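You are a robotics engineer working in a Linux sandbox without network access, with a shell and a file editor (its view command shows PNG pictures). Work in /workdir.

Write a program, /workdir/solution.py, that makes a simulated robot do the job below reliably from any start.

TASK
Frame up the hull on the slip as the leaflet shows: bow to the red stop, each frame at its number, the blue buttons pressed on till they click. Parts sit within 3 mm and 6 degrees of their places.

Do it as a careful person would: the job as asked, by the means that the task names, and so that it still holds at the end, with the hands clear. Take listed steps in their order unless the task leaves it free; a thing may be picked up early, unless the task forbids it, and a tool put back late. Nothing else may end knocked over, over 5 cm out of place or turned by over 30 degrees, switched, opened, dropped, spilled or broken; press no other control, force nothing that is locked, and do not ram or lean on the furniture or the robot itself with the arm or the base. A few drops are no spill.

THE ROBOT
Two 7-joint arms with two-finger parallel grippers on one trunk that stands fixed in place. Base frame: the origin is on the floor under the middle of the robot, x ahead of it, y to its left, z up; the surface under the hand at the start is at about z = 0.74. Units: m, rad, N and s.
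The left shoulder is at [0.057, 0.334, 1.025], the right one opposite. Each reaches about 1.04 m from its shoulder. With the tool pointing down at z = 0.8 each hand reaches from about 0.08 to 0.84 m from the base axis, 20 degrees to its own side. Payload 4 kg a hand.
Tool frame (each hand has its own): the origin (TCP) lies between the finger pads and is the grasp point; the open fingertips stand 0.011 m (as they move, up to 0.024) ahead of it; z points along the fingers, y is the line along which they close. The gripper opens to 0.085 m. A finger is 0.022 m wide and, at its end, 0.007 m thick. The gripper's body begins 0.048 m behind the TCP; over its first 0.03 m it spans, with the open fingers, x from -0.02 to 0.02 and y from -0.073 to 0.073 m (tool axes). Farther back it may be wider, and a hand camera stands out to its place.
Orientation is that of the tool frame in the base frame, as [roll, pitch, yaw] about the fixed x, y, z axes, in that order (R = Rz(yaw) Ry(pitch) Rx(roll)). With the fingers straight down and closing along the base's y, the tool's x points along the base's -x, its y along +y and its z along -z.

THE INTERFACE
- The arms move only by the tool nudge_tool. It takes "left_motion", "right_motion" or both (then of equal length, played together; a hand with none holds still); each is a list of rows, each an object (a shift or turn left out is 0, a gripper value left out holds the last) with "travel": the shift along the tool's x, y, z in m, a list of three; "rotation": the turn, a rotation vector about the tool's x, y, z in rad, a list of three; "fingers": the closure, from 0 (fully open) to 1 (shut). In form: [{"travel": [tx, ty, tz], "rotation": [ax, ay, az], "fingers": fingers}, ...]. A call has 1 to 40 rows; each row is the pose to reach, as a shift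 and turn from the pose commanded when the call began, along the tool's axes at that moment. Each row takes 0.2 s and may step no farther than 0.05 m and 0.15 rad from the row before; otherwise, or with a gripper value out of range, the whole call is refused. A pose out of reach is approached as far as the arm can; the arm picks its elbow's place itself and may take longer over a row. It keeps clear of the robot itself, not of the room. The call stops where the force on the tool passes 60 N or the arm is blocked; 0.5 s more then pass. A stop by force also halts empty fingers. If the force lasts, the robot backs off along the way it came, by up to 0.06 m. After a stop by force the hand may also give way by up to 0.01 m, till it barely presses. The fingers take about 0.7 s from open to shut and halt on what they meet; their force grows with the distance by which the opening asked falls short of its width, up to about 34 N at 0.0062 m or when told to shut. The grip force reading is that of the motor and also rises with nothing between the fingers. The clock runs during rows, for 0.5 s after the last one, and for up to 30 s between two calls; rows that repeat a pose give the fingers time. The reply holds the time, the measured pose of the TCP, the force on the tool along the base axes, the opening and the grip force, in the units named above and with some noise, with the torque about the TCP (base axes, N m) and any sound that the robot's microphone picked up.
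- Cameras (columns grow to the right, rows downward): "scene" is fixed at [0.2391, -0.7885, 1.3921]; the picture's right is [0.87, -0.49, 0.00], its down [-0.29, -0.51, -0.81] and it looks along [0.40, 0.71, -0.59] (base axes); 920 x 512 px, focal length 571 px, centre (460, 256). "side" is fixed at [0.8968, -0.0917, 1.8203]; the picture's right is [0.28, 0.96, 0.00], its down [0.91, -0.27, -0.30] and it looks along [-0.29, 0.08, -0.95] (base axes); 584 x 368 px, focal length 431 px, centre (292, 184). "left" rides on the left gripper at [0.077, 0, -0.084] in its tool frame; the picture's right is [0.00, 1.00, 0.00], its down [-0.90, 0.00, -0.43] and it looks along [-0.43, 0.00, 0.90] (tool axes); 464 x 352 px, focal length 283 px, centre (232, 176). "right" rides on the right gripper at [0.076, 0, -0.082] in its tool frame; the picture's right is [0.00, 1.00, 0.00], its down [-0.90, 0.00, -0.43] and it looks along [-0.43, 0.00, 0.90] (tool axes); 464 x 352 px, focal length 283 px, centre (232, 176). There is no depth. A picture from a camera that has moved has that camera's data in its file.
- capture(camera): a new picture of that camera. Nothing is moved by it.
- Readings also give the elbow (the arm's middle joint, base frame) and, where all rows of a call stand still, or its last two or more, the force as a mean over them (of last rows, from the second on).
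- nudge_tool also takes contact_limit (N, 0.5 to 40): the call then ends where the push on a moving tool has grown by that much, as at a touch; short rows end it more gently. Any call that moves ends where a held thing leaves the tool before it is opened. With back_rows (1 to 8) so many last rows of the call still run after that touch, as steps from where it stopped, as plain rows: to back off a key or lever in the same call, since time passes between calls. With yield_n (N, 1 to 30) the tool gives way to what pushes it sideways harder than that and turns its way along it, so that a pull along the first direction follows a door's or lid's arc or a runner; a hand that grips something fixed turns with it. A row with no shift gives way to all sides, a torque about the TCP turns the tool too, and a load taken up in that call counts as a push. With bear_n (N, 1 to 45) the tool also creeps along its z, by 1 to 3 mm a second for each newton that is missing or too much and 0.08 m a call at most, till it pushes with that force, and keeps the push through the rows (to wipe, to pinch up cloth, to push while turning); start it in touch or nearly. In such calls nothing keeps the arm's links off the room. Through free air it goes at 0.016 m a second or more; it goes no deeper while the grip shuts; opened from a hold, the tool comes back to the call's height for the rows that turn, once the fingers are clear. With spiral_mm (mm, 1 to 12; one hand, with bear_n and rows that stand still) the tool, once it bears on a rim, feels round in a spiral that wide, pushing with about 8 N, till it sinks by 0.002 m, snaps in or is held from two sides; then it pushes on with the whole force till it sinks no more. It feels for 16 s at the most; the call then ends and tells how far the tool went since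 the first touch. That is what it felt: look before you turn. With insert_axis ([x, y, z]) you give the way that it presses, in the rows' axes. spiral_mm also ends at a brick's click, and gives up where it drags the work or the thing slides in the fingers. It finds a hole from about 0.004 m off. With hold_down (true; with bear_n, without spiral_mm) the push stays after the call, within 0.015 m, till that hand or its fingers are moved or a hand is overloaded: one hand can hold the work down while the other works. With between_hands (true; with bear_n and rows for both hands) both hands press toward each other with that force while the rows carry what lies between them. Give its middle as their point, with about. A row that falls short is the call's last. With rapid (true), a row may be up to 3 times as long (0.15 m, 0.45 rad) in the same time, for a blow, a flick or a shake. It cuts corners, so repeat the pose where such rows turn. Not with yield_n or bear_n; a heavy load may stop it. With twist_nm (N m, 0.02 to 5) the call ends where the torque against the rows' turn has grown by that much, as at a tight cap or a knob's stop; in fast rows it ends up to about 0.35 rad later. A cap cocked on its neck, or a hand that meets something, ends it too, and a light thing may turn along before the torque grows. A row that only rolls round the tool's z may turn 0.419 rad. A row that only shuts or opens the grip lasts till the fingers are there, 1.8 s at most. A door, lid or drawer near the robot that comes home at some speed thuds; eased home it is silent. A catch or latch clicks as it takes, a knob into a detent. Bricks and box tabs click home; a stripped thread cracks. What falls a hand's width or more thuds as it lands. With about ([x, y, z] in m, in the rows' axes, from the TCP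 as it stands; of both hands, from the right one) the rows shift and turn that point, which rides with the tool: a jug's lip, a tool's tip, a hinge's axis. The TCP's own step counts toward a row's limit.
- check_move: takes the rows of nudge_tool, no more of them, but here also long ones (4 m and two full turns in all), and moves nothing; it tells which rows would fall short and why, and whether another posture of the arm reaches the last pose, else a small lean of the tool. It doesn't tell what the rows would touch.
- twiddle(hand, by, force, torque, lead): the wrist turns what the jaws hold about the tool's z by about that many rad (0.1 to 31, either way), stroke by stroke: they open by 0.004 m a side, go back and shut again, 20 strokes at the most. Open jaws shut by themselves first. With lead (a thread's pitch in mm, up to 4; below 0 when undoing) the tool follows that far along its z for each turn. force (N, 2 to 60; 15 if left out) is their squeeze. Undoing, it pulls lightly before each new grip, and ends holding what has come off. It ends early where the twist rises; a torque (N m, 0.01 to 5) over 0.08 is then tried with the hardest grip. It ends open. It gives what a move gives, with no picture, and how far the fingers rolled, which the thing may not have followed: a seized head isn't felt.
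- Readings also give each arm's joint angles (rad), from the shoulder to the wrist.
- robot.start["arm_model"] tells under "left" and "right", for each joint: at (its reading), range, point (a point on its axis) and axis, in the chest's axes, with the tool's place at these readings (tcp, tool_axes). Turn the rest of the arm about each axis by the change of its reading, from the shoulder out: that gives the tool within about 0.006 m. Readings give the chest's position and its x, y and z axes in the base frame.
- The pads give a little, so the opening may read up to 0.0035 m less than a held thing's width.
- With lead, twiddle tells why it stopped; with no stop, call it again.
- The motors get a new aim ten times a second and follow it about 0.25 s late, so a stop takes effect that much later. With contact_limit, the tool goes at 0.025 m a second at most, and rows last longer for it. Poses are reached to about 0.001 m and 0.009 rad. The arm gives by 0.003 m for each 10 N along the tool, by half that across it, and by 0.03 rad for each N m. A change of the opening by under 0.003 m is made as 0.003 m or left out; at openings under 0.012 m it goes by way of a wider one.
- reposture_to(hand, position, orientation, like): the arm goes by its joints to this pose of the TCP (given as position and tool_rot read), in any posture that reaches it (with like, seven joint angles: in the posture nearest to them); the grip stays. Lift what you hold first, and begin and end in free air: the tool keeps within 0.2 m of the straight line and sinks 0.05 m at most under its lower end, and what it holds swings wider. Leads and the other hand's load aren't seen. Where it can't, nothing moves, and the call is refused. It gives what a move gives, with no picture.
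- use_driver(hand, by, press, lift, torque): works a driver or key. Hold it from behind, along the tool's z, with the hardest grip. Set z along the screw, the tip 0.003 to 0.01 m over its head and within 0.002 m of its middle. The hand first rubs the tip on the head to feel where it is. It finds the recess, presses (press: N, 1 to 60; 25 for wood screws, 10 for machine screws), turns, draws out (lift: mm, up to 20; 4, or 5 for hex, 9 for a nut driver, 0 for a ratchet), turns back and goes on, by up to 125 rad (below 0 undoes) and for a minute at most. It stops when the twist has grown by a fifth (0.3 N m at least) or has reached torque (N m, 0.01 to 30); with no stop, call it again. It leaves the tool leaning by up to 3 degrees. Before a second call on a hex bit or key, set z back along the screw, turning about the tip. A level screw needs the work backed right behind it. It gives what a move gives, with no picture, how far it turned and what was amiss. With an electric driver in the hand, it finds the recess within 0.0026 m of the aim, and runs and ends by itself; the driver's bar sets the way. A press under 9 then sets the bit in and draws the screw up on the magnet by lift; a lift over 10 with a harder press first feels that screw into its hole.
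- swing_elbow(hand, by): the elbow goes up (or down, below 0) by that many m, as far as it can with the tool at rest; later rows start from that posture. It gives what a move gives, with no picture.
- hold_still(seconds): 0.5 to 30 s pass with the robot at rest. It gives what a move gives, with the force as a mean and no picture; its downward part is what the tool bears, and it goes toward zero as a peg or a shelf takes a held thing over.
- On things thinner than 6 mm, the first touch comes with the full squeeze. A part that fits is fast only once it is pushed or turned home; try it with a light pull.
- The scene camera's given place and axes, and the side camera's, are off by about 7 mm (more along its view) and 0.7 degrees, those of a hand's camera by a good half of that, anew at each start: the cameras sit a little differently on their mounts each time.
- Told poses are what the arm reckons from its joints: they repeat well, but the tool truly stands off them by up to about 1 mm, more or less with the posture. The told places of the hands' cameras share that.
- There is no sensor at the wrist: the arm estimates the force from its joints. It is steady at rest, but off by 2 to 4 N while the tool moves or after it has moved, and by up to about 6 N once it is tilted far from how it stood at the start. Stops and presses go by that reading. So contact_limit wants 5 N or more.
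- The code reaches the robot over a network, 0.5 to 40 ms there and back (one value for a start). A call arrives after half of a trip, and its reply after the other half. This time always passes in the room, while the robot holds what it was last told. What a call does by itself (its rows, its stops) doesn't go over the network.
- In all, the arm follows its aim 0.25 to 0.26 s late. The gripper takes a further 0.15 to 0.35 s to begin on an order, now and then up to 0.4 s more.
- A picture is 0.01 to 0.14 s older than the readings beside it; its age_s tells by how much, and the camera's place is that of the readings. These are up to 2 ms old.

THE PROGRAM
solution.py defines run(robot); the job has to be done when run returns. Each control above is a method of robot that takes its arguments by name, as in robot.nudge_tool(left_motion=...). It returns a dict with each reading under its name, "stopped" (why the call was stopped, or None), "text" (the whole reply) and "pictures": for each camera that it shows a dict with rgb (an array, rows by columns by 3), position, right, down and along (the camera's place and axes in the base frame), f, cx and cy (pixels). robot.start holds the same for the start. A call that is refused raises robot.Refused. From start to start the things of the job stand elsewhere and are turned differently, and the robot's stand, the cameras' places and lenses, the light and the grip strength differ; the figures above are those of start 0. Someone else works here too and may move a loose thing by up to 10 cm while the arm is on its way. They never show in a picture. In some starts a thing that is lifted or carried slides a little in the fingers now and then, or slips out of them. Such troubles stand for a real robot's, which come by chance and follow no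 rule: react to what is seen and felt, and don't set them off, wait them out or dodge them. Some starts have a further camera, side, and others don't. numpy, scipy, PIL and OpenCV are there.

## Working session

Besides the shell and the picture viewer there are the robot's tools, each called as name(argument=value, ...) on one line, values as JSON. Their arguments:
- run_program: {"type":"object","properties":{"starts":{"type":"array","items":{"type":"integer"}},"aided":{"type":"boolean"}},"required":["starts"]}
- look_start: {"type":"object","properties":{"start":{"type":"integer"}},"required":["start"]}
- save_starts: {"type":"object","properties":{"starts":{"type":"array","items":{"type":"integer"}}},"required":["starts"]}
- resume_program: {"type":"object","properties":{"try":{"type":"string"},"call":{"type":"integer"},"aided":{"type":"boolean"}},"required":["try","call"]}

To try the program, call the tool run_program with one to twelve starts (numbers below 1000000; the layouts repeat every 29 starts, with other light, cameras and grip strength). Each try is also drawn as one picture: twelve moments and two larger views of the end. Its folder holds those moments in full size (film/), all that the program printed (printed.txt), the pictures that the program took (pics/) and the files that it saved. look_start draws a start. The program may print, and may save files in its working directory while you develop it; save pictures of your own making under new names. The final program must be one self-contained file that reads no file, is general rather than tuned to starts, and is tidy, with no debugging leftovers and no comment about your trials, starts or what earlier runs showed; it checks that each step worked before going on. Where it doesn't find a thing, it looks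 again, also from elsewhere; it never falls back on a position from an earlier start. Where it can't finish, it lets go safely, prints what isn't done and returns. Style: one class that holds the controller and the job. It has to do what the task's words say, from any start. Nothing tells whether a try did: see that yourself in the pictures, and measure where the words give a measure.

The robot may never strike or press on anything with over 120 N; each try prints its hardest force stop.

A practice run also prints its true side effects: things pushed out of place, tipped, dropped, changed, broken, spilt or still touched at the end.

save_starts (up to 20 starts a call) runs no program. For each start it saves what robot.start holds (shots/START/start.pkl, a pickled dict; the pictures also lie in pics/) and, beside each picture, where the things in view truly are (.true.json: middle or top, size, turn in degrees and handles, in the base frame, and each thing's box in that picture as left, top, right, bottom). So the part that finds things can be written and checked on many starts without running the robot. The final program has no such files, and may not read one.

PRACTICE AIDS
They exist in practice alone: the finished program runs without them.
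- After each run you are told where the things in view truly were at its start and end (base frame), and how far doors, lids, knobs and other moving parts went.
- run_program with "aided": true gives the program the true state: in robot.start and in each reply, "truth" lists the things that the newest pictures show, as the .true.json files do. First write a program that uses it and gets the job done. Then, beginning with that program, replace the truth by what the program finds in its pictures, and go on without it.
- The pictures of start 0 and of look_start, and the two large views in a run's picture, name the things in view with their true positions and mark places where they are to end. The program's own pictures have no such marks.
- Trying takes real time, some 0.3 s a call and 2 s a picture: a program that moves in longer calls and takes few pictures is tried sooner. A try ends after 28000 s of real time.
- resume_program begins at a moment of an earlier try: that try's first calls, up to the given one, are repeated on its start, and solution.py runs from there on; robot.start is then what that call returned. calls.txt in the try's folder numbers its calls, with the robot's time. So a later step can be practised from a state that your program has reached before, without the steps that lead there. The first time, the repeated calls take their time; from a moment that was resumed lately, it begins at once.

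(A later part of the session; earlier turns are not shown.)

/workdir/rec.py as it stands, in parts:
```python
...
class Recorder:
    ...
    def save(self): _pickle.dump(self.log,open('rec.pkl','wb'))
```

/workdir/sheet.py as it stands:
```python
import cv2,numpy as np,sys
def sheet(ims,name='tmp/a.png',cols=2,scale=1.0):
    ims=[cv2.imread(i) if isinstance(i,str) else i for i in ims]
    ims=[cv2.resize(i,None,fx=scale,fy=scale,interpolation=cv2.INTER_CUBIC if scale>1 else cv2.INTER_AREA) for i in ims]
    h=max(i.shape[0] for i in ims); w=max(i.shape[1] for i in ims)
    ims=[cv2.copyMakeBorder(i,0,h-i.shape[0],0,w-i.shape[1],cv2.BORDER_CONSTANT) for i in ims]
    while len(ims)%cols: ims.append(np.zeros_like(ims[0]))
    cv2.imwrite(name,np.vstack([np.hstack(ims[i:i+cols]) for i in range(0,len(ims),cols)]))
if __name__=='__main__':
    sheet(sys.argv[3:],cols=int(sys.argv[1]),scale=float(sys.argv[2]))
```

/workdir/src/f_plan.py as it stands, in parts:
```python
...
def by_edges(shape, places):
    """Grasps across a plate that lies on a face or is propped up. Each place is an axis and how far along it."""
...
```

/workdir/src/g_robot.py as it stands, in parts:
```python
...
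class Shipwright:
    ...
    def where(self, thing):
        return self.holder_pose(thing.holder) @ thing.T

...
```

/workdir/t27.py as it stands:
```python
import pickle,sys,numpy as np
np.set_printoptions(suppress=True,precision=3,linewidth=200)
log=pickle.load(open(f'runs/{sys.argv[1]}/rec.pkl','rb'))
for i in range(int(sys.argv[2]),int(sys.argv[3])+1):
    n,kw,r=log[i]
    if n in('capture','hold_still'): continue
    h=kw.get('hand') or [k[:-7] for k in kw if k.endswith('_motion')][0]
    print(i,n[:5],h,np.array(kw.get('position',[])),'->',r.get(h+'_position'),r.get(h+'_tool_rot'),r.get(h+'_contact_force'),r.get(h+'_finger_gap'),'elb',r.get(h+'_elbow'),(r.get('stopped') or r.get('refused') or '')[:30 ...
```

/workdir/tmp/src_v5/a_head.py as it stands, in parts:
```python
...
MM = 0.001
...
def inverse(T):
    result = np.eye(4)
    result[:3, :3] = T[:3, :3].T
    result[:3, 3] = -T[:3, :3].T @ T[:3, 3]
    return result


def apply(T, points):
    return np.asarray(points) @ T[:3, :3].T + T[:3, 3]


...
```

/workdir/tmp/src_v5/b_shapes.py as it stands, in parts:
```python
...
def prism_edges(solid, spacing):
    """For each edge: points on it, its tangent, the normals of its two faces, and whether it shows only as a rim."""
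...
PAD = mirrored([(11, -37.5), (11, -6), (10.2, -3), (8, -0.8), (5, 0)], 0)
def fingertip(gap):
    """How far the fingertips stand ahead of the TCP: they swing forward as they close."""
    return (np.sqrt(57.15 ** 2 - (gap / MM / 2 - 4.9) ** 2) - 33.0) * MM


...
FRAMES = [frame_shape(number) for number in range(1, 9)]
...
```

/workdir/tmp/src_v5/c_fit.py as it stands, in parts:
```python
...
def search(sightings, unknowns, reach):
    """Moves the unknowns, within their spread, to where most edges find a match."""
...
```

```bash
cd /workdir; for s in 707 720 722 724; do echo "#### $s"; awk '/UNSEAT/{go=1} /===== aft deck/{go=0} go' runs/024_start$s/printed.txt | grep -E "DROP|UNSEAT|fit_in|push|blocker|GAVE|check|lengthwise|lowered|seated|found|room .*1\]" | cut -c1-110; done; echo; echo "#### 703"; awk '/===== frame 1/{go=1} go' runs/024_start703/printed.txt | cut -c1-150 | head -70
```

```text
#### 707
[492] UNSEAT frame 3
[517] lengthwise [0.75 0.75 0.73 0.84 0.9  0.84 0.59 0.56 0.55] 0.0
[521] lowered [ 0.7  0.  14.4] [0.5, 1.3, 1.3]
[523] lengthwise [0.67 0.71 0.7  0.75 0.94 0.88 0.88 0.59 0.69] 0.0
[526] lengthwise [0.54 0.52 0.53 0.9  0.96 0.9  0.66 0.68 0.68] 0.0
[531] lowered [ 2.7  0.6 13.9] [1.3, 0.0, 2.1]
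[533] lengthwise [0.79 0.72 0.79 0.74 0.97 0.91 0.91 0.63 0.68] 0.0
[536] lengthwise [0.51 0.52 0.55 0.91 0.97 0.91 0.68 0.67 0.69] 0.0
[541] lowered [ 3.2 -0.  12.7] [0.4, 1.2, 2.5]
[543] lengthwise [0.82 0.74 0.79 0.75 0.98 0.92 0.68 0.66 0.67] 0.0
[546] lengthwise [0.55 0.56 0.58 0.92 0.98 0.92 0.72 0.67 0.67] 0.0
[546] room port stringer [1, 1, 1]
fit_in port stringer: it does not go in
[575]   found port stringer 0.76 [0.448 0.258 0.75 ] [-0.  1. -0.]
[588] check frame 1 0.62 [-0.1 -0.1 -0.   0.3  0.2 -2. ]
[588] check frame 2 0.56 [-0.2 -0.1  0.  -4.7  3.2 -0.5]
[588] check frame 3 0.00 [  0.5   2.6  -0.8 -29.1 -23.5   6.2]
fit_in port stringer: frame 3 has come out of its seat
[607]   found frame 3 0.65 [0.537 0.087 0.83 ] [ 0. -0.  1.]
[620] check frame 1 0.66 [-0.1 -0.1  0.  -0.2  0.7 -1.4]
[620] check frame 2 0.67 [-0.2 -0.2 -0.  -5.6  2.2  0.3]
[620] check frame 4 0.66 [-0.1 -0.3 -0.   1.6  1.9  0.5]
[620] check frame 5 0.64 [  0.3  -0.2   0.    4.9   2.8 -12.4]
[620] check frame 6 0.65 [ 0.   0.2 -0.   6.9  2.5 -1.5]
[620] check frame 7 0.67 [ 0.1  0.4 -0.2  0.1  2.4  3.7]
[620] check frame 8 0.65 [-0.9  0.4 -0.5  1.3  1.8  0.6]
[646] lowered [ 0.2  0.1 -0. ] [-1.4, 1.0, 3.9]
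[651] seated frame 3 0.70 0.4 mm 0.2 deg
[695] lengthwise [0.5  0.52 0.54 0.72 0.78 0.72 0.63 0.63 0.55] 0.0
[700] lowered [-0.1 -0.3 -1.1] [-0.8, 1.5, 1.7]
[705] seated port stringer 0.80 0.8 mm 0.1 deg
[732] lengthwise [0.45 0.58 0.61 0.51 0.94 0.88 0.6  0.59 0.59] 0.0
[735] lowered [-0.3 -0.4 -1.1] [0.5, 0.9, 1.2]
[741] seated starboard stringer 0.75 0.6 mm 0.5 deg
#### 720
[516] UNSEAT frame 4
[540] lengthwise [0.48 0.49 0.55 0.76 0.82 0.76 0.65 0.48 0.49] 0.0
[543] lowered [ 0.1 -0.3 -0.7] [-2.1, 1.1, 2.7]
[548] seated port stringer 0.58 0.9 mm 0.2 deg
[574] lengthwise [0.5  0.53 0.53 0.76 0.82 0.76 0.57 0.54 0.54] 0.0
[579] lowered [ 0.4 -0.4 -0.3] [0.3, 0.2, 1.8]
[585] seated starboard stringer 0.65 0.4 mm 0.1 deg
#### 722
[400] UNSEAT frame 2
[425] lengthwise [0.55 0.54 0.54 0.81 0.87 0.81 0.62 0.58 0.57] 0.0
[430] lowered [ 0.1 -0.3 -0.8] [-0.6, -0.9, 2.6]
[435] seated port stringer 0.74 0.8 mm 0.3 deg
[463] lengthwise [0.53 0.55 0.61 0.83 0.89 0.83 0.58 0.65 0.57] 0.0
[470] lowered [ 0.6 -0.1 -0.7] [0.7, -1.6, 2.3]
[475] seated starboard stringer 0.72 0.9 mm 0.3 deg
#### 724
[417] UNSEAT frame 2
[442] lengthwise [0.62 0.65 0.57 0.73 0.87 0.59 0.58 0.57 0.55] 0.0
[449] lowered [ 0.3 -0.1 -0.8] [0.1, -0.6, -0.6]
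[454] seated port stringer 0.78 0.6 mm 0.5 deg
[474] DROP starboard stringer 0.61 0.08 [0.533 0.069 0.89 ] thud
fit_in starboard stringer: dropped on purpose
[494]   found starboard stringer 0.74 [0.49  0.07  0.755] [ 0. -0.  1.]
[517] lengthwise [0.4  0.42 0.55 0.81 0.86 0.8  0.55 0.54 0.55] 0.0
[520] lowered [ 0.2  0.1 -1.2] [0.0, -0.1, -0.1]
[525] seated starboard stringer 0.68 0.7 mm 0.4 deg

#### 703
[79] ===== frame 1 left cost 0.4 215.2
[90] close look frame 1 0.64 (0.64 0.61) [ 0.4 -0.2 -0.2  0.8 -4.8 -9.5]
[90] identify 1:0.64 2:-0.30 3:-0.34 4:-0.25 5:-0.34 6:-0.30 7:0.34 8:0.43
[93] close look frame 1 0.56 (0.56 0.47) [ 0.4  0.1  0.2  0.2 -1.8 -0.3]
[98] pinched 0.004 [-1.4, -0.7, -0.7] [-0.4  0.5 -0.6  1.1  1.2  0.1]
[101] reposture_to stopped (left hand): the held thing left the tool; the commanded pose is now the measured one thud
fit_in frame 1: it slipped out of the fingers
[120] tumbled [ 0.78  0.78  0.78  0.29  0.19  0.16  0.14  0.11  0.09  0.02  0.02 -0.  ]
[120]   found frame 1 0.78 [0.567 0.338 0.76 ] [-0.24  0.95  0.17]
[120] takes 0 []
[120] push frame 1 left [-0.083 -0.022  0.   ] [0.567 0.338 0.76 ]
[125] pushed [-0.082 -0.022  0.002] [2.0, 2.8, 3.2]
[143] tumbled [ 0.83  0.83  0.83  0.79  0.79  0.78 -0.   -0.18 -0.26 -0.29 -0.29 -0.33]
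[143]   found frame 1 0.83 [0.515 0.338 0.751] [0. 1. 0.]
[143] takes 8 [0. 0. 0. 0. 0.]
[143] ===== frame 1 left cost 1.1 348.5
[152] close look frame 1 0.83 (0.83 0.76) [  0.4   0.2   0.1  15.4  -6.5 -28.7]
[152] identify 1:0.83 2:0.03 3:0.03 4:0.09 5:0.03 6:0.07 7:0.35 8:0.45
[155] close look frame 1 0.79 (0.79 0.72) [-0.   0.1  0.  -6.8  1.9  6.6]
[158] pinched 0.05 [-1.9, -0.5, 5.3] [ 0.1 -0.2 -1.8  7.3  0.7  0.2]
[163] nudge_tool stopped in row 8 (left hand): the force on the tool changed by as much as was asked; the commanded pose now lies on the row's line, a
[182] tumbled [0.82 0.82 0.82 0.82 0.78 0.78 0.78 0.78 0.1  0.04 0.03 0.02]
[182]   found frame 1 0.82 [0.458 0.3   0.751] [0. 1. 0.]
[182] takes 60 [0. 0. 0. 0. 0.]
[182] ===== frame 1 right cost 1.1 444.0
[189] close look frame 1 0.85 (0.85 0.81) [-1.   0.2  0.1 19.3  2.5 -2.6]
[189] identify 1:0.85 2:-0.11 3:-0.17 4:-0.21 5:-0.19 6:-0.09 7:0.29 8:0.43
[192] close look frame 1 0.83 (0.83 0.74) [ 0.2 -0.4 -0.1 -7.8 -2.6 -3.8]
[194] pinched 0.072 [1.8, -0.6, 6.2] [ 1.8  1.6 -4.5 -3.9 -2.  -1.4]
[196] nudge_tool stopped in row 5 (right hand): the held thing left the tool; the commanded pose is now the measured one 
fit_in frame 1: it slipped out of the fingers
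[215] tumbled [ 0.82  0.82  0.78  0.78  0.11  0.08  0.07  0.   -0.01 -0.04 -0.05 -0.05]
[215]   found frame 1 0.82 [0.458 0.298 0.75 ] [0. 1. 0.]
[215] takes 60 [0. 0. 0. 0. 0.]
[215] ===== frame 1 right cost 2.3 528.3
[223] close look frame 1 0.80 (0.80 0.73) [ 0.4 -0.3 -0.4  5.4  3.2 16.5]
[223] identify 1:0.80 2:-0.13 3:-0.21 4:-0.26 5:-0.24 6:-0.12 7:0.45 8:0.39
[226] close look frame 1 0.76 (0.76 0.67) [ -0.5   1.1   0.2  -7.6  -6.3 -15.6]
[231] nudge_tool stopped in row 2 (right hand): the held thing left the tool; the commanded pose is now the measured one 
[232] pinched 0.0 [-0.4, -0.7, 0.4] [-2.   2.3 -7.7 -5.3 -7.4  0.8]
fit_in frame 1: it is not where it was
[250] tumbled [0.78 0.78 0.78 0.74 0.74 0.74 0.12 0.08 0.07 0.06 0.05 0.03]
[250]   found frame 1 0.78 [0.463 0.314 0.751] [-0.  1.  0.]
[250] takes 58 [0. 0. 0. 0. 0.]
[250] ===== frame 1 right cost 1.3 616.3
[258] close look frame 1 0.84 (0.84 0.82) [  0.7   0.9  -0.3 -10.9  -0.9  -3.3]
[258] identify 1:0.84 2:-0.09 3:-0.17 4:-0.22 5:-0.19 6:-0.09 7:0.36 8:0.42
[261] close look frame 1 0.19 (0.48 -0.09) [ 0.  -0.1 -0.  -0.1  0.6  2.3]
fit_in frame 1: it is not where it was
[278] tumbled [0.84 0.84 0.83 0.79 0.79 0.79 0.31 0.31 0.11 0.09 0.07 0.04]
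[278]   found frame 1 0.84 [0.41  0.277 0.75 ] [ 0.01 -1.    0.  ]
[278] takes 74 [0. 0. 0. 0. 0.]
[278] ===== frame 1 right cost 1.1 691.0
[289] close look frame 1 0.83 (0.83 0.79) [ 0.8  1.5  0.3 -7.5  0.8  8.7]
[289] identify 1:0.83 2:-0.12 3:-0.10 4:-0.02 5:-0.05 6:-0.08 7:0.33 8:0.40
[292] close look frame 1 0.82 (0.82 0.74) [ 0.  -0.  -0.1  2.8 -0.4 -2.9]
[295] pinched 0.072 [0.1, -3.2, 6.7] [ 1.8  0.2 -4.1  0.   4.5 -0.7]
[297] nudge_tool stopped in row 6 (right hand): the held thing left the tool; the commanded pose is now the measured one thud
fit_in frame 1: it slipped out of the fingers
Not done: frame 1, frame 2, frame 3, frame 4, frame 5, frame 6, frame 7, frame 8, port stringer, starboard stringer, aft deck, fore deck, aft button, 
cpu 184 calls 301 left ['frame 1', 'frame 2', 'frame 3', 'frame 4', 'frame 5', 'frame 6', 'frame 7', 'frame 8', 'port stringer', 'starboard stringer',
                                                                                                                                                      
```

```bash
cd /workdir && python t27.py 024_start703 189 198 | cut -c1-220; python t27.py 024_start703 226 234 | cut -c1-220; python t27.py 024_start703 292 298 | cut -c1-220; grep -n "def fingertip" -A8 src/*.py | cut -c1-150; grep -n "def gripper_shape" -B12 -A28 src/b_shapes.py | cut -c1-150
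```

```text
190 nudge right [] -> [0.4577, 0.2804, 0.9073] [3.141, -0.346, 1.555] [0.5, -0.5, -0.2] 0.0812 elb [0.2761, -0.071, 1.2759] 
191 nudge right [] -> [0.4584, 0.2804, 0.7743] [-3.14, -0.333, 1.555] [1.1, 0.0, 0.1] 0.0812 elb [0.3012, -0.046, 1.221] 
193 nudge right [] -> [0.4597, 0.2799, 0.7631] [-3.141, -0.333, 1.555] [2.5, 0.0, 2.4] 0.0816 elb [0.3039, -0.045, 1.215] 
194 nudge right [] -> [0.4602, 0.2805, 0.7664] [-3.141, -0.333, 1.555] [1.8, -0.6, 6.2] 0.072 elb [0.3041, -0.0449, 1.2161] 
195 nudge right [] -> [0.4589, 0.28, 0.7816] [-3.14, -0.332, 1.555] [1.0, -1.0, -0.5] 0.072 elb [0.297, -0.045, 1.2243] 
196 nudge right [] -> [0.4597, 0.2801, 0.8837] [-3.136, -0.328, 1.552] [1.9, -2.3, -0.2] 0.0208 elb [0.2813, -0.0631, 1.2641] stopped in row 5 (right hand):
198 nudge right [] -> [0.4596, 0.2801, 0.8836] [-3.136, -0.328, 1.552] [1.9, -2.0, -0.4] 0.012 elb [0.2813, -0.0631, 1.2641] 
227 nudge right [] -> [0.4381, 0.2993, 0.7815] [3.14, 0.356, 3.127] [0.6, -0.9, -0.4] 0.0588 elb [0.2191, 0.0271, 1.181] 
228 nudge right [] -> [0.4369, 0.2988, 0.7824] [-3.136, 0.349, 3.122] [0.8, -0.7, -0.3] 0.0588 elb [0.22, 0.028, 1.1781] 
229 nudge right [] -> [0.438, 0.2994, 0.7816] [-3.136, 0.349, 3.122] [-0.1, -1.2, -0.3] 0.0588 elb [0.2211, 0.028, 1.1772] 
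230 nudge right [] -> [0.4372, 0.2992, 0.7699] [-3.136, 0.349, 3.122] [0.8, -0.7, -1.0] 0.0588 elb [0.2211, 0.03, 1.172] 
231 nudge right [] -> [0.4365, 0.3016, 0.7781] [3.14, 0.358, 3.122] [-0.5, -0.5, 0.5] 0.0 elb [0.219, 0.029, 1.1758] stopped in row 2 (right hand):
233 nudge right [] -> [0.4372, 0.3018, 0.7785] [3.14, 0.358, 3.122] [0.2, -0.3, 0.3] 0.0588 elb [0.219, 0.029, 1.1758] 
234 nudge right [] -> [0.4368, 0.3015, 0.9026] [3.138, 0.358, 3.122] [1.4, -0.7, -0.7] 0.0588 elb [0.214, 0.011, 1.217] 
293 nudge right [] -> [0.4102, 0.2572, 0.7749] [-3.141, -0.342, 1.517] [0.3, -0.4, -0.2] 0.0812 elb [0.2758, -0.057, 1.261] 
294 nudge right [] -> [0.4097, 0.2568, 0.7633] [-3.141, -0.344, 1.517] [0.9, -1.1, 2.6] 0.0816 elb [0.279, -0.0549, 1.255] 
295 nudge right [] -> [0.4099, 0.2572, 0.7664] [-3.142, -0.346, 1.518] [0.1, -3.2, 6.7] 0.072 elb [0.279, -0.0559, 1.257] 
296 nudge right [] -> [0.4093, 0.2569, 0.7826] [3.141, -0.344, 1.518] [1.8, -0.8, 1.2] 0.072 elb [0.2741, -0.0601, 1.266] 
297 nudge right [] -> [0.4095, 0.2569, 0.8994] [3.141, -0.344, 1.518] [1.7, -0.8, 0.9] 0.062 elb [0.244, -0.0881, 1.3148] stopped in row 6 (right hand):
src/b_shapes.py:155:def fingertip(gap):
src/b_shapes.py-156-    """How far the fingertips stand ahead of the TCP: they swing forward as they close."""
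src/b_shapes.py-157-    return (np.sqrt(57.15 ** 2 - (gap / MM / 2 - 4.9) ** 2) - 33.0) * MM
src/b_shapes.py-158-
src/b_shapes.py-159-
src/b_shapes.py-160-@lru_cache(maxsize=64)
src/b_shapes.py-161-def gripper_shape(gap):
src/b_shapes.py-162-    """Pads, fingers, links and body, in the tool's axes. Its plain edges are the pads' sharp ones."""
src/b_shapes.py-163-    inner, tip = gap / MM / 2, fingertip(gap) / MM
149-    return make_shape([body], twins=[angle * DEG * Z for angle in range(30, 360, 30)])
150-
151-
152-PAD = mirrored([(11, -37.5), (11, -6), (10.2, -3), (8, -0.8), (5, 0)], 0)
153-
154-
155-def fingertip(gap):
156-    """How far the fingertips stand ahead of the TCP: they swing forward as they close."""
157-    return (np.sqrt(57.15 ** 2 - (gap / MM / 2 - 4.9) ** 2) - 33.0) * MM
158-
159-
160-@lru_cache(maxsize=64)
161:def gripper_shape(gap):
162-    """Pads, fingers, links and body, in the tool's axes. Its plain edges are the pads' sharp ones."""
163-    inner, tip = gap / MM / 2, fingertip(gap) / MM
164-    pad = PAD + (0, tip)
165-    elbow = np.array([(62, -66), (67, -79), (68, -90)])
166-    elbow = [np.interp(inner, (2, 25, 42.5), column) for column in elbow.T]
167-    solids = []
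168-    for side in (-1, 1):
169-        def layer(outline, start, end, stuff=None):
170-            return prism(outline, *sorted((side * (inner + start), side * (inner + end))), "xz", stuff)
171-        links = [(inner + 1, tip - 39), (inner + 13, tip - 39), (inner + 28, tip - 45), elbow, (6, -90)]
172-        solids += [layer(pad, 0, 1.6, "black"), layer(pad, 1.6, 7, "grey"),
173-                   layer(rectangle(-7.5, 7.5, tip - 40, tip - 6), 7, 13),
174-                   prism(np.array(links) * (side, 1), -14, 14, "yz")]
175-    shape = make_shape([*solids, prism(rectangle(-40, 40, -150, -48), -20, 20, "yz")])
176-    x, y, z = shape.points.T / MM
177-    shape.plain = np.where(shape.stuff == "grey", x > 10.5, (np.abs(y) < inner + 0.1) & (x < 5) & (z > tip - 37))
178-    return shape
179-
180-
181-def wrist_shape():
182-    """The hand's camera, the wrist and the housing on it, in the tool's axes."""
183-    return make_shape([prism(rectangle(20, 104, -24, 24), -115, -68, stuff="grey"),
184-                       prism(circle(0, 0, 50, 8), -360, -110), prism(rectangle(0, 95, -50, 50), -220, -160)])
185-
186-
187-WRIST = wrist_shape()
188-LEAFLET = make_shape([prism([(-10, 0), (146, 272), (170, 272), (180, 0)], -222, 222, "xz", "white")], spacing=0.1)
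189-WALL = make_shape([prism(rectangle(-400, 400, 690, 900), 0, 600, stuff="grey")], spacing=0.1)
```

```bash
cd /workdir && python -c "
from PIL import Image
fs=['fit_0192_close','fit_0226_close','fit_0261_close']
ims=[Image.open('runs/024_start703/'+f+'.jpg') for f in fs]
w,h=ims[0].size
o=Image.new('RGB',(w,h*3))
for k,i in enumerate(ims): o.paste(i,(0,k*h))
o.resize((1080,900)).save('tmp/a.png')"
```

```text
(no output)
```

View /workdir/tmp/a.png

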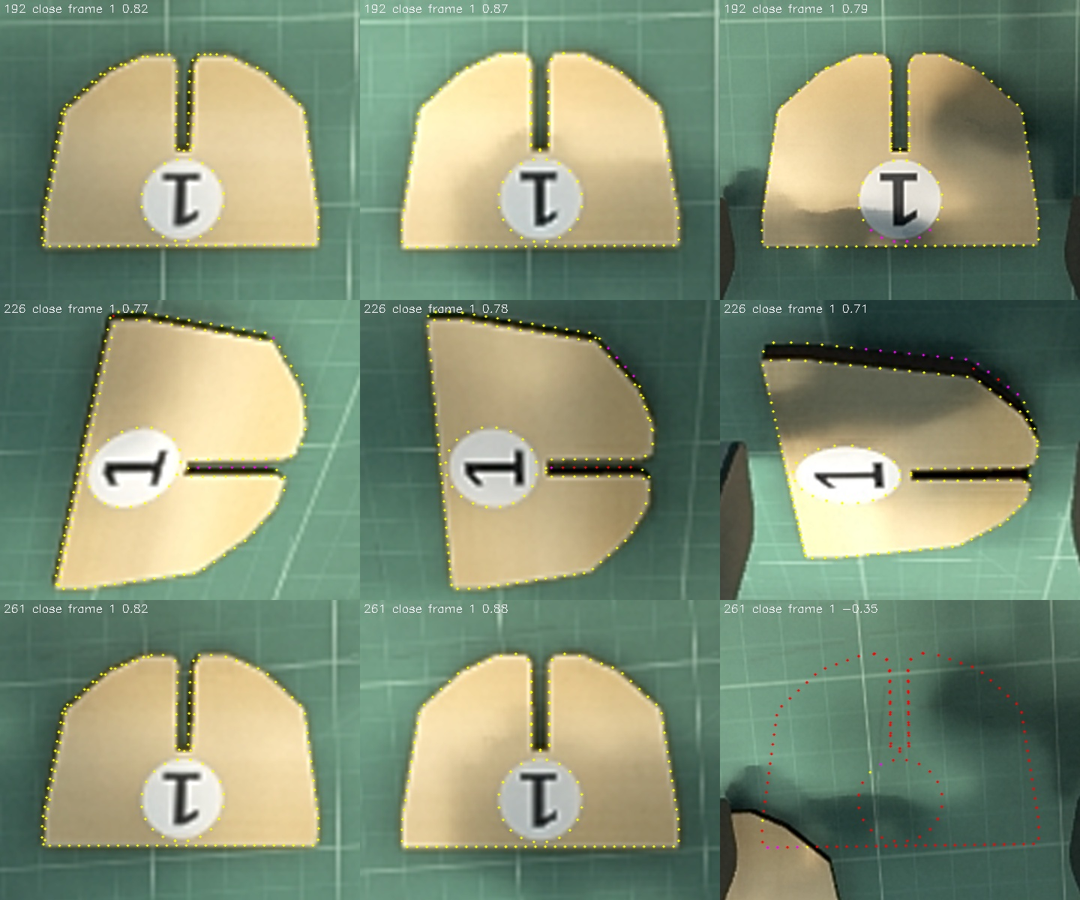

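```bash
cd /workdir && python - <<'EOF'
import glob,re
for f in sorted(glob.glob('runs/0[12]*/printed.txt')):
    if int(f[5:8])<15: continue
    L=open(f).read().split('\n'); name=''
    for i,l in enumerate(L):
        m=re.search(r'===== (.*?) (left|right)',l)
        if m: name=m.group(1); first=True
        m=re.search(r'pinched ([0-9.]+) (\[.*?\]) \[(.*?)\]',l)
        if m and first:
            first=False
            if name.startswith('frame') and (float(m.group(1))>0.02 or float(m.group(1))<0.002):
                nxt=[]
                for q in L[i+1:i+12]:
                    if '=====' in q or 'seated' in q or 'tumbled' in q: break
                    nxt.append(q)
                t=' '.join(nxt)
                out='SLIP' if 'slipped' in t else 'MISS' if 'not where' in t else 'ok'
                print(f[5:-12],l.split()[0],name,m.group(1),m.group(2),'dz',m.group(3).split()[2],out)
EOF
```

```text
019_start192 [842] frame 8 0.05 [-0.8, -0.7, 4.6] dz -1. ok
020_start230 [625] frame 6 0.0499 [-1.4, 1.2, 0.0] dz -0.2 SLIP
020_start230 [830] frame 6 0.0497 [0.6, 0.8, 0.4] dz -0.2 ok
020_start241 [372] frame 4 0.05 [-0.4, -0.7, -0.3] dz 0.1 ok
020_start241 [640] frame 8 0.05 [-2.8, -1.0, 1.5] dz -1.1 ok
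020_start252 [462] frame 6 0.05 [-0.7, -0.5, 4.5] dz -0.5 ok
020_start252 [549] frame 7 0.05 [-1.5, -0.1, 2.5] dz -0.8 ok
021_start279 [587] frame 7 0.05 [0.5, 1.1, 3.9] dz -1.3 ok
021_start292 [596] frame 7 0.0502 [-1.4, -0.3, 0.9] dz -0.2 ok
023_start715 [192] frame 2 0.0499 [-0.5, 0.6, 4.0] dz -1.6 ok
023_start715 [279] frame 3 0.0499 [0.1, -1.4, 1.3] dz -2. ok
023_start715 [424] frame 4 0.0499 [-0.2, -0.2, -0.8] dz -0.4 ok
023_start715 [515] frame 5 0.0 [-1.3, 1.2, -1.3] dz -8.2 MISS
023_start715 [579] frame 5 0.0499 [0.5, 2.2, 2.1] dz -1.1 ok
023_start715 [806] frame 8 0.0499 [-2.7, 1.1, 2.6] dz -1.5 ok
023_start717 [380] frame 3 0.0499 [-1.9, 0.7, 0.7] dz -0.7 ok
023_start717 [774] frame 8 0.0499 [-1.6, 2.5, 0.8] dz -0.4 ok
023_start719 [259] frame 2 0.05 [0.3, -1.3, 2.5] dz -0.8 ok
023_start719 [488] frame 5 0.05 [-1.7, -2.9, 6.0] dz -2.2 ok
023_start719 [678] frame 7 0.0505 [0.5, 0.7, 6.3] dz -4.9 ok
023_start721 [375] frame 5 0.05 [0.1, 0.1, 0.1] dz -0.4 ok
024_start703 [158] frame 1 0.05 [-1.9, -0.5, 5.3] dz -1.8 ok
024_start703 [194] frame 1 0.072 [1.8, -0.6, 6.2] dz -4.5 SLIP
024_start703 [232] frame 1 0.0 [-0.4, -0.7, 0.4] dz -7.7 MISS
024_start703 [295] frame 1 0.072 [0.1, -3.2, 6.7] dz -4.1 SLIP
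```

```bash
cd /workdir && cat > t36.py <<'EOF'
exec(open('/workdir/lib.py').read())
def purchase(shape,grasp):
    plate=shape.solids[0]
    rim=np.vstack([edge[0] for edge in prism_edges(plate,0.5*MM)])
    p=apply(inverse(grasp.T),rim)/MM
    pad=np.float32(PAD+(0,fingertip(grasp.width)/MM))
    d=np.array([cv2.pointPolygonTest(pad,(float(x),float(z)),True) for x,_,z in p])
    out=[]
    for side in (1,-1):
        y=np.where(d>0,side*p[:,1],-99); c=y>y.max()-0.3
        out.append((round(y.max(),1),round(d[c].max(),1),np.round([p[c,0].min(),p[c,0].max()]).tolist()))
    return out
if __name__=='__main__':
  for k in (0,4,7):
    shape=FRAMES[k]
    for place in [(X,-15),(X,0),(Z,42),(Z,47)]:
        for g in by_edges(shape,[place]):
            if abs(g.T[1,1])<1e-6 and abs(g.cost-0.4-abs(place[1])/100)<1e-6 and g.T[1,2]>0 and (g.T[2,1]>0 or g.T[0,1]>0.5):
                print(k+1,'XYZ'[np.argmax(place[0])],place[1],'along',np.round(g.T[:3,2],2),'w %.1f'%(g.width/MM),purchase(shape,g))
EOF
python t36.py
```

```text
1 X -15 along [0. 1. 0.] w 50.0 [(np.float64(25.0), np.float64(4.3), [-10.0, 10.0]), (np.float64(25.0), np.float64(4.0), [-10.0, -6.0])]
1 X -15 along [0.34 0.94 0.  ] w 50.0 [(np.float64(25.0), np.float64(4.2), [-6.0, 11.0]), (np.float64(25.0), np.float64(0.9), [-6.0, -4.0])]
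1 X -15 along [-0.34  0.94  0.  ] w 50.0 [(np.float64(25.0), np.float64(4.2), [-11.0, 6.0]), (np.float64(25.0), np.float64(3.9), [-11.0, -6.0])]
1 X 0 along [0. 1. 0.] w 50.0 [(np.float64(25.0), np.float64(4.3), [-10.0, 10.0]), (np.float64(25.0), np.float64(4.3), [-9.0, 9.0])]
1 X 0 along [0.34 0.94 0.  ] w 50.0 [(np.float64(25.0), np.float64(4.2), [-6.0, 11.0]), (np.float64(25.0), np.float64(4.2), [-6.0, 10.0])]
1 X 0 along [-0.34  0.94  0.  ] w 50.0 [(np.float64(25.0), np.float64(4.2), [-11.0, 6.0]), (np.float64(25.0), np.float64(4.2), [-10.0, 6.0])]
1 Z 42 along [-0.  1. -0.] w 72.0 [(np.float64(36.0), np.float64(4.3), [0.0, 8.0]), (np.float64(36.0), np.float64(4.3), [0.0, 8.0])]
1 Z 42 along [ 0.    0.94 -0.34] w 72.0 [(np.float64(36.0), np.float64(4.2), [1.0, 10.0]), (np.float64(36.0), np.float64(4.2), [1.0, 10.0])]
1 Z 42 along [-0.    0.94  0.34] w 72.0 [(np.float64(36.0), np.float64(2.8), [-1.0, 6.0]), (np.float64(36.0), np.float64(2.8), [-1.0, 6.0])]
1 Z 47 along [-0.  1. -0.] w 72.0 [(np.float64(36.0), np.float64(4.3), [-5.0, 3.0]), (np.float64(36.0), np.float64(4.3), [-5.0, 3.0])]
1 Z 47 along [ 0.    0.94 -0.34] w 72.0 [(np.float64(36.0), np.float64(3.9), [-3.0, 5.0]), (np.float64(36.0), np.float64(3.9), [-3.0, 5.0])]
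1 Z 47 along [-0.    0.94  0.34] w 72.0 [(np.float64(36.0), np.float64(4.2), [-7.0, 2.0]), (np.float64(36.0), np.float64(4.2), [-7.0, 2.0])]
5 X -15 along [0. 1. 0.] w 50.0 [(np.float64(25.0), np.float64(4.3), [-10.0, 5.0]), (np.float64(25.0), np.float64(4.3), [-10.0, -3.0])]
5 X -15 along [0.34 0.94 0.  ] w 50.0 [(np.float64(25.0), np.float64(4.2), [-6.0, 7.0]), (np.float64(25.0), np.float64(1.9), [-6.0, -1.0])]
5 X -15 along [-0.34  0.94  0.  ] w 50.0 [(np.float64(25.0), np.float64(4.2), [-11.0, 4.0]), (np.float64(25.0), np.float64(4.2), [-11.0, -4.0])]
5 X 0 along [0. 1. 0.] w 50.0 [(np.float64(25.0), np.float64(4.3), [-10.0, 10.0]), (np.float64(25.0), np.float64(4.3), [-10.0, 10.0])]
5 X 0 along [0.34 0.94 0.  ] w 50.0 [(np.float64(25.0), np.float64(4.2), [-6.0, 11.0]), (np.float64(25.0), np.float64(4.2), [-6.0, 11.0])]
5 X 0 along [-0.34  0.94  0.  ] w 50.0 [(np.float64(25.0), np.float64(4.2), [-11.0, 6.0]), (np.float64(25.0), np.float64(4.2), [-11.0, 6.0])]
8 X -15 along [0. 1. 0.] w 50.0 [(np.float64(25.0), np.float64(4.3), [-10.0, 10.0]), (np.float64(25.0), np.float64(2.9), [-10.0, -7.0])]
8 X -15 along [0.34 0.94 0.  ] w 50.0 [(np.float64(25.0), np.float64(4.2), [-6.0, 11.0]), (np.float64(24.8), np.float64(0.1), [-6.0, -6.0])]
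8 X -15 along [-0.34  0.94  0.  ] w 50.0 [(np.float64(25.0), np.float64(4.2), [-11.0, 6.0]), (np.float64(25.0), np.float64(2.7), [-11.0, -8.0])]
8 X 0 along [0. 1. 0.] w 50.0 [(np.float64(25.0), np.float64(4.3), [-10.0, 10.0]), (np.float64(25.0), np.float64(4.3), [-8.0, 8.0])]
8 X 0 along [0.34 0.94 0.  ] w 50.0 [(np.float64(25.0), np.float64(4.2), [-6.0, 11.0]), (np.float64(25.0), np.float64(4.2), [-6.0, 9.0])]
8 X 0 along [-0.34  0.94  0.  ] w 50.0 [(np.float64(25.0), np.float64(4.2), [-11.0, 6.0]), (np.float64(25.0), np.float64(4.2), [-9.0, 6.0])]
8 Z 42 along [-0.  1. -0.] w 62.0 [(np.float64(31.0), np.float64(4.3), [1.0, 8.0]), (np.float64(31.0), np.float64(4.3), [1.0, 8.0])]
8 Z 42 along [ 0.    0.94 -0.34] w 62.0 [(np.float64(31.0), np.float64(4.2), [2.0, 10.0]), (np.float64(31.0), np.float64(4.2), [2.0, 10.0])]
8 Z 42 along [-0.    0.94  0.34] w 62.0 [(np.float64(31.0), np.float64(2.6), [-0.0, 6.0]), (np.float64(31.0), np.float64(2.6), [-0.0, 6.0])]
8 Z 47 along [-0.  1. -0.] w 62.0 [(np.float64(31.0), np.float64(4.3), [-4.0, 3.0]), (np.float64(31.0), np.float64(4.3), [-4.0, 3.0])]
8 Z 47 along [ 0.    0.94 -0.34] w 62.0 [(np.float64(31.0), np.float64(3.9), [-3.0, 5.0]), (np.float64(31.0), np.float64(3.9), [-3.0, 5.0])]
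8 Z 47 along [-0.    0.94  0.34] w 62.0 [(np.float64(31.0), np.float64(4.2), [-6.0, 2.0]), (np.float64(31.0), np.float64(4.2), [-6.0, 2.0])]
```

```bash
cd /workdir && cat t30.py | head -40; grep -n "def inside" -A10 src/b_shapes.py | cut -c1-140; grep -n "def mirrored" -A5 src/b_shapes.py | cut -c1-140; python t27.py 023_start715 511 516 | cut -c1-120; grep -B6 -A1 "^\[515\] pinched" runs/023_start715/printed.txt | cut -c1-120;  grep -B6 -A6 "^\[625\] pinched" runs/020_start230/printed.txt | cut -c1-120; python t27.py 020_start230 624 630 | cut -c1-140
```

```text
exec(open('snap.py').read())
import os
VERB=False
for a in sys.argv[1:]:
    run,call=a.split(':'); s,part,views,spot,log=load(run,int(call))
    f=f'tmp/found_{run}_{call}.pkl'
    if not os.path.exists(f):
        s.bare |= green_map(views, s.level)
        found=sorted(s.find_tumbled(views,part.shape,spot),key=lambda o:-o[0]); pickle.dump((found[0][1].T,s.bare),open(f,'wb'))
    part.T,s.bare=pickle.load(open(f,'rb')); part.holder=None; t=time.time()
    tk=s.takes(part,part.rescues); print(a,part.name,s.middle(part),'takes',len(tk),np.round(sorted(k.risk for k in tk)[:4],1),f'{time.time()-t:.0f}s'); t=time.time()
    sl=list(itertools.islice(s.slides(part),60)); p=s.plan_push(part,sl); print('   slides',len(sl),p and (p[0],p[1][:3,3],p[2]),f'{time.time()-t:.0f}s'); t=time.time()
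    p=s.plan_push(part,s.shoves(part)); print('   shove',p and (p[0],p[1][:3,3],p[2]),f'{time.time()-t:.0f}s',flush=True)
201:def inside(outline, points):
202-    start, end = outline, np.roll(outline, -1, axis=0)
203-    x, y = points[:, :1], points[:, 1:2]
204-    slope = (end[:, 0] - start[:, 0]) / (end[:, 1] - start[:, 1] + 1e-15)
205-    crossed = ((start[:, 1] > y) != (end[:, 1] > y)) & (x < start[:, 0] + (y - start[:, 1]) * slope)
206-    return crossed.sum(1) % 2 == 1
207-
208-
209-def blocked(shape, T, starts, ends):
210-    """Which of the straight ways from starts to ends pass through the shape at that pose."""
211-    hit = np.zeros(len(starts), bool)
48:def mirrored(half, axis):
49-    """A whole outline from its half; the coordinate with that index changes sign."""
50-    other = np.array(half, float)[::-1]
51-    other[:, axis] *= -1
52-    return np.vstack([half, other])
53-
511 nudge left [] -> [0.5482, 0.1543, 0.7957] [3.102, -0.417, -1.098] [-2.3, 0.3, -1.0] 0.0592 elb [0.3389, 0.3329, 1.34
512 nudge left [] -> [0.5472, 0.1549, 0.7947] [3.1, -0.417, -1.098] [-1.5, 0.2, 0.2] 0.0592 elb [0.339, 0.3338, 1.339] 
513 nudge left [] -> [0.5469, 0.1545, 0.7712] [3.103, -0.417, -1.1] [-0.5, 0.9, 3.7] 0.0595 elb [0.3548, 0.3368, 1.3249]
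514 nudge left [] -> [0.5535, 0.1574, 0.7784] [3.121, -0.424, -1.105] [-1.3, 1.1, -1.1] 0.0 elb [0.3512, 0.339, 1.3281] 
516 nudge left [] -> [0.553, 0.1573, 0.7781] [3.117, -0.422, -1.105] [-3.8, -0.5, -0.2] 0.0592 elb [0.3521, 0.339, 1.327
[498] takes 4 [0. 0. 0. 0.]
[498] ===== frame 5 left cost 1.8 1256.3
[507] close look frame 5 0.75 (0.75 0.69) [ -0.1   0.3  -0.3 -21.9   2.5 -22.6]
[507] identify 5:0.74 6:0.53 7:0.52 8:0.42
[510] close look frame 5 0.73 (0.73 0.61) [-0.  -0.1 -0.  -3.  -1.7 29.4]
[514] nudge_tool stopped in row 2 (left hand): the held thing left the tool; the commanded pose is now the measured one 
[515] pinched 0.0 [-1.3, 1.2, -1.3] [ 3.9 -7.1 -8.2 16.5  6.8  3.2]
fit_in frame 5: it is not where it was
[608]   found frame 6 0.50 [0.448 0.137 0.766] [-0.08  1.   -0.01]
[608] takes 94 [0. 0. 0. 0. 0.]
[608] ===== frame 6 left cost 0.4 1407.8
[617] close look frame 6 0.62 (0.62 0.54) [ -0.    0.3  -0.3 -12.1   0.6   1.5]
[617] identify 5:0.26 6:0.62 7:0.40 8:0.30
[620] close look frame 6 0.58 (0.58 0.58) [-0.1 -0.5  0.1 -7.4 -0.3  5. ]
[625] pinched 0.0499 [-1.4, 1.2, 0.0] [-0.1  0.3 -0.2  1.7 -3.3 -3.5]
[628] reposture_to stopped (left hand): the held thing left the tool; the commanded pose is now the measured one thud
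fit_in frame 6: the left arm was stopped on its way
park left: it slipped out of the fingers
[649] tumbled [0.19 0.19 0.19 0.15 0.15 0.15 0.13 0.13 0.12 0.11 0.1  0.09]
[668]   found aft deck 0.83 [ 0.473 -0.254  0.766] [ -0.3   0.1 -90. ]
[668]   found fore deck 0.79 [ 0.637 -0.327  0.764] [ -10.1    5.2 -170.2]
624 nudge left [] -> [0.4346, 0.1363, 0.7849] [3.137, 0.08, 0.04] [0.3, 0.4, 0.5] 0.0593 elb [0.3029, 0.2269, 1.3519] 
625 nudge left [] -> [0.4345, 0.1359, 0.7854] [3.138, 0.079, 0.046] [-1.4, 1.2, 0.0] 0.0499 elb [0.3031, 0.226, 1.3519] 
626 nudge left [] -> [0.4346, 0.1361, 0.8056] [3.138, 0.079, 0.046] [0.3, -0.1, -2.2] 0.0499 elb [0.291, 0.2321, 1.363] 
627 nudge left [] -> [0.4343, 0.1363, 0.9074] [3.138, 0.079, 0.046] [-0.8, 1.2, 0.0] 0.0499 elb [0.2341, 0.2569, 1.401] 
628 repos left [0.456 0.023 0.964] -> [0.4419, 0.0778, 0.9217] [2.778, 0.044, -0.448] [-1.1, 0.1, 1.3] 0.0389 elb [0.2629, 0.2749, 1.3889] s
629 repos left [0.36 0.56 1.02] -> [0.3593, 0.5603, 1.0201] [3.138, 0.0, -0.004] [0.3, 0.8, -1.1] 0.0 elb [0.1228, 0.3839, 1.437] 
630 nudge left [] -> [0.3601, 0.5599, 1.0198] [3.138, 0.0, -0.004] [0.4, 0.9, -0.7] 0.012 elb [0.124, 0.3841, 1.4371] 
```

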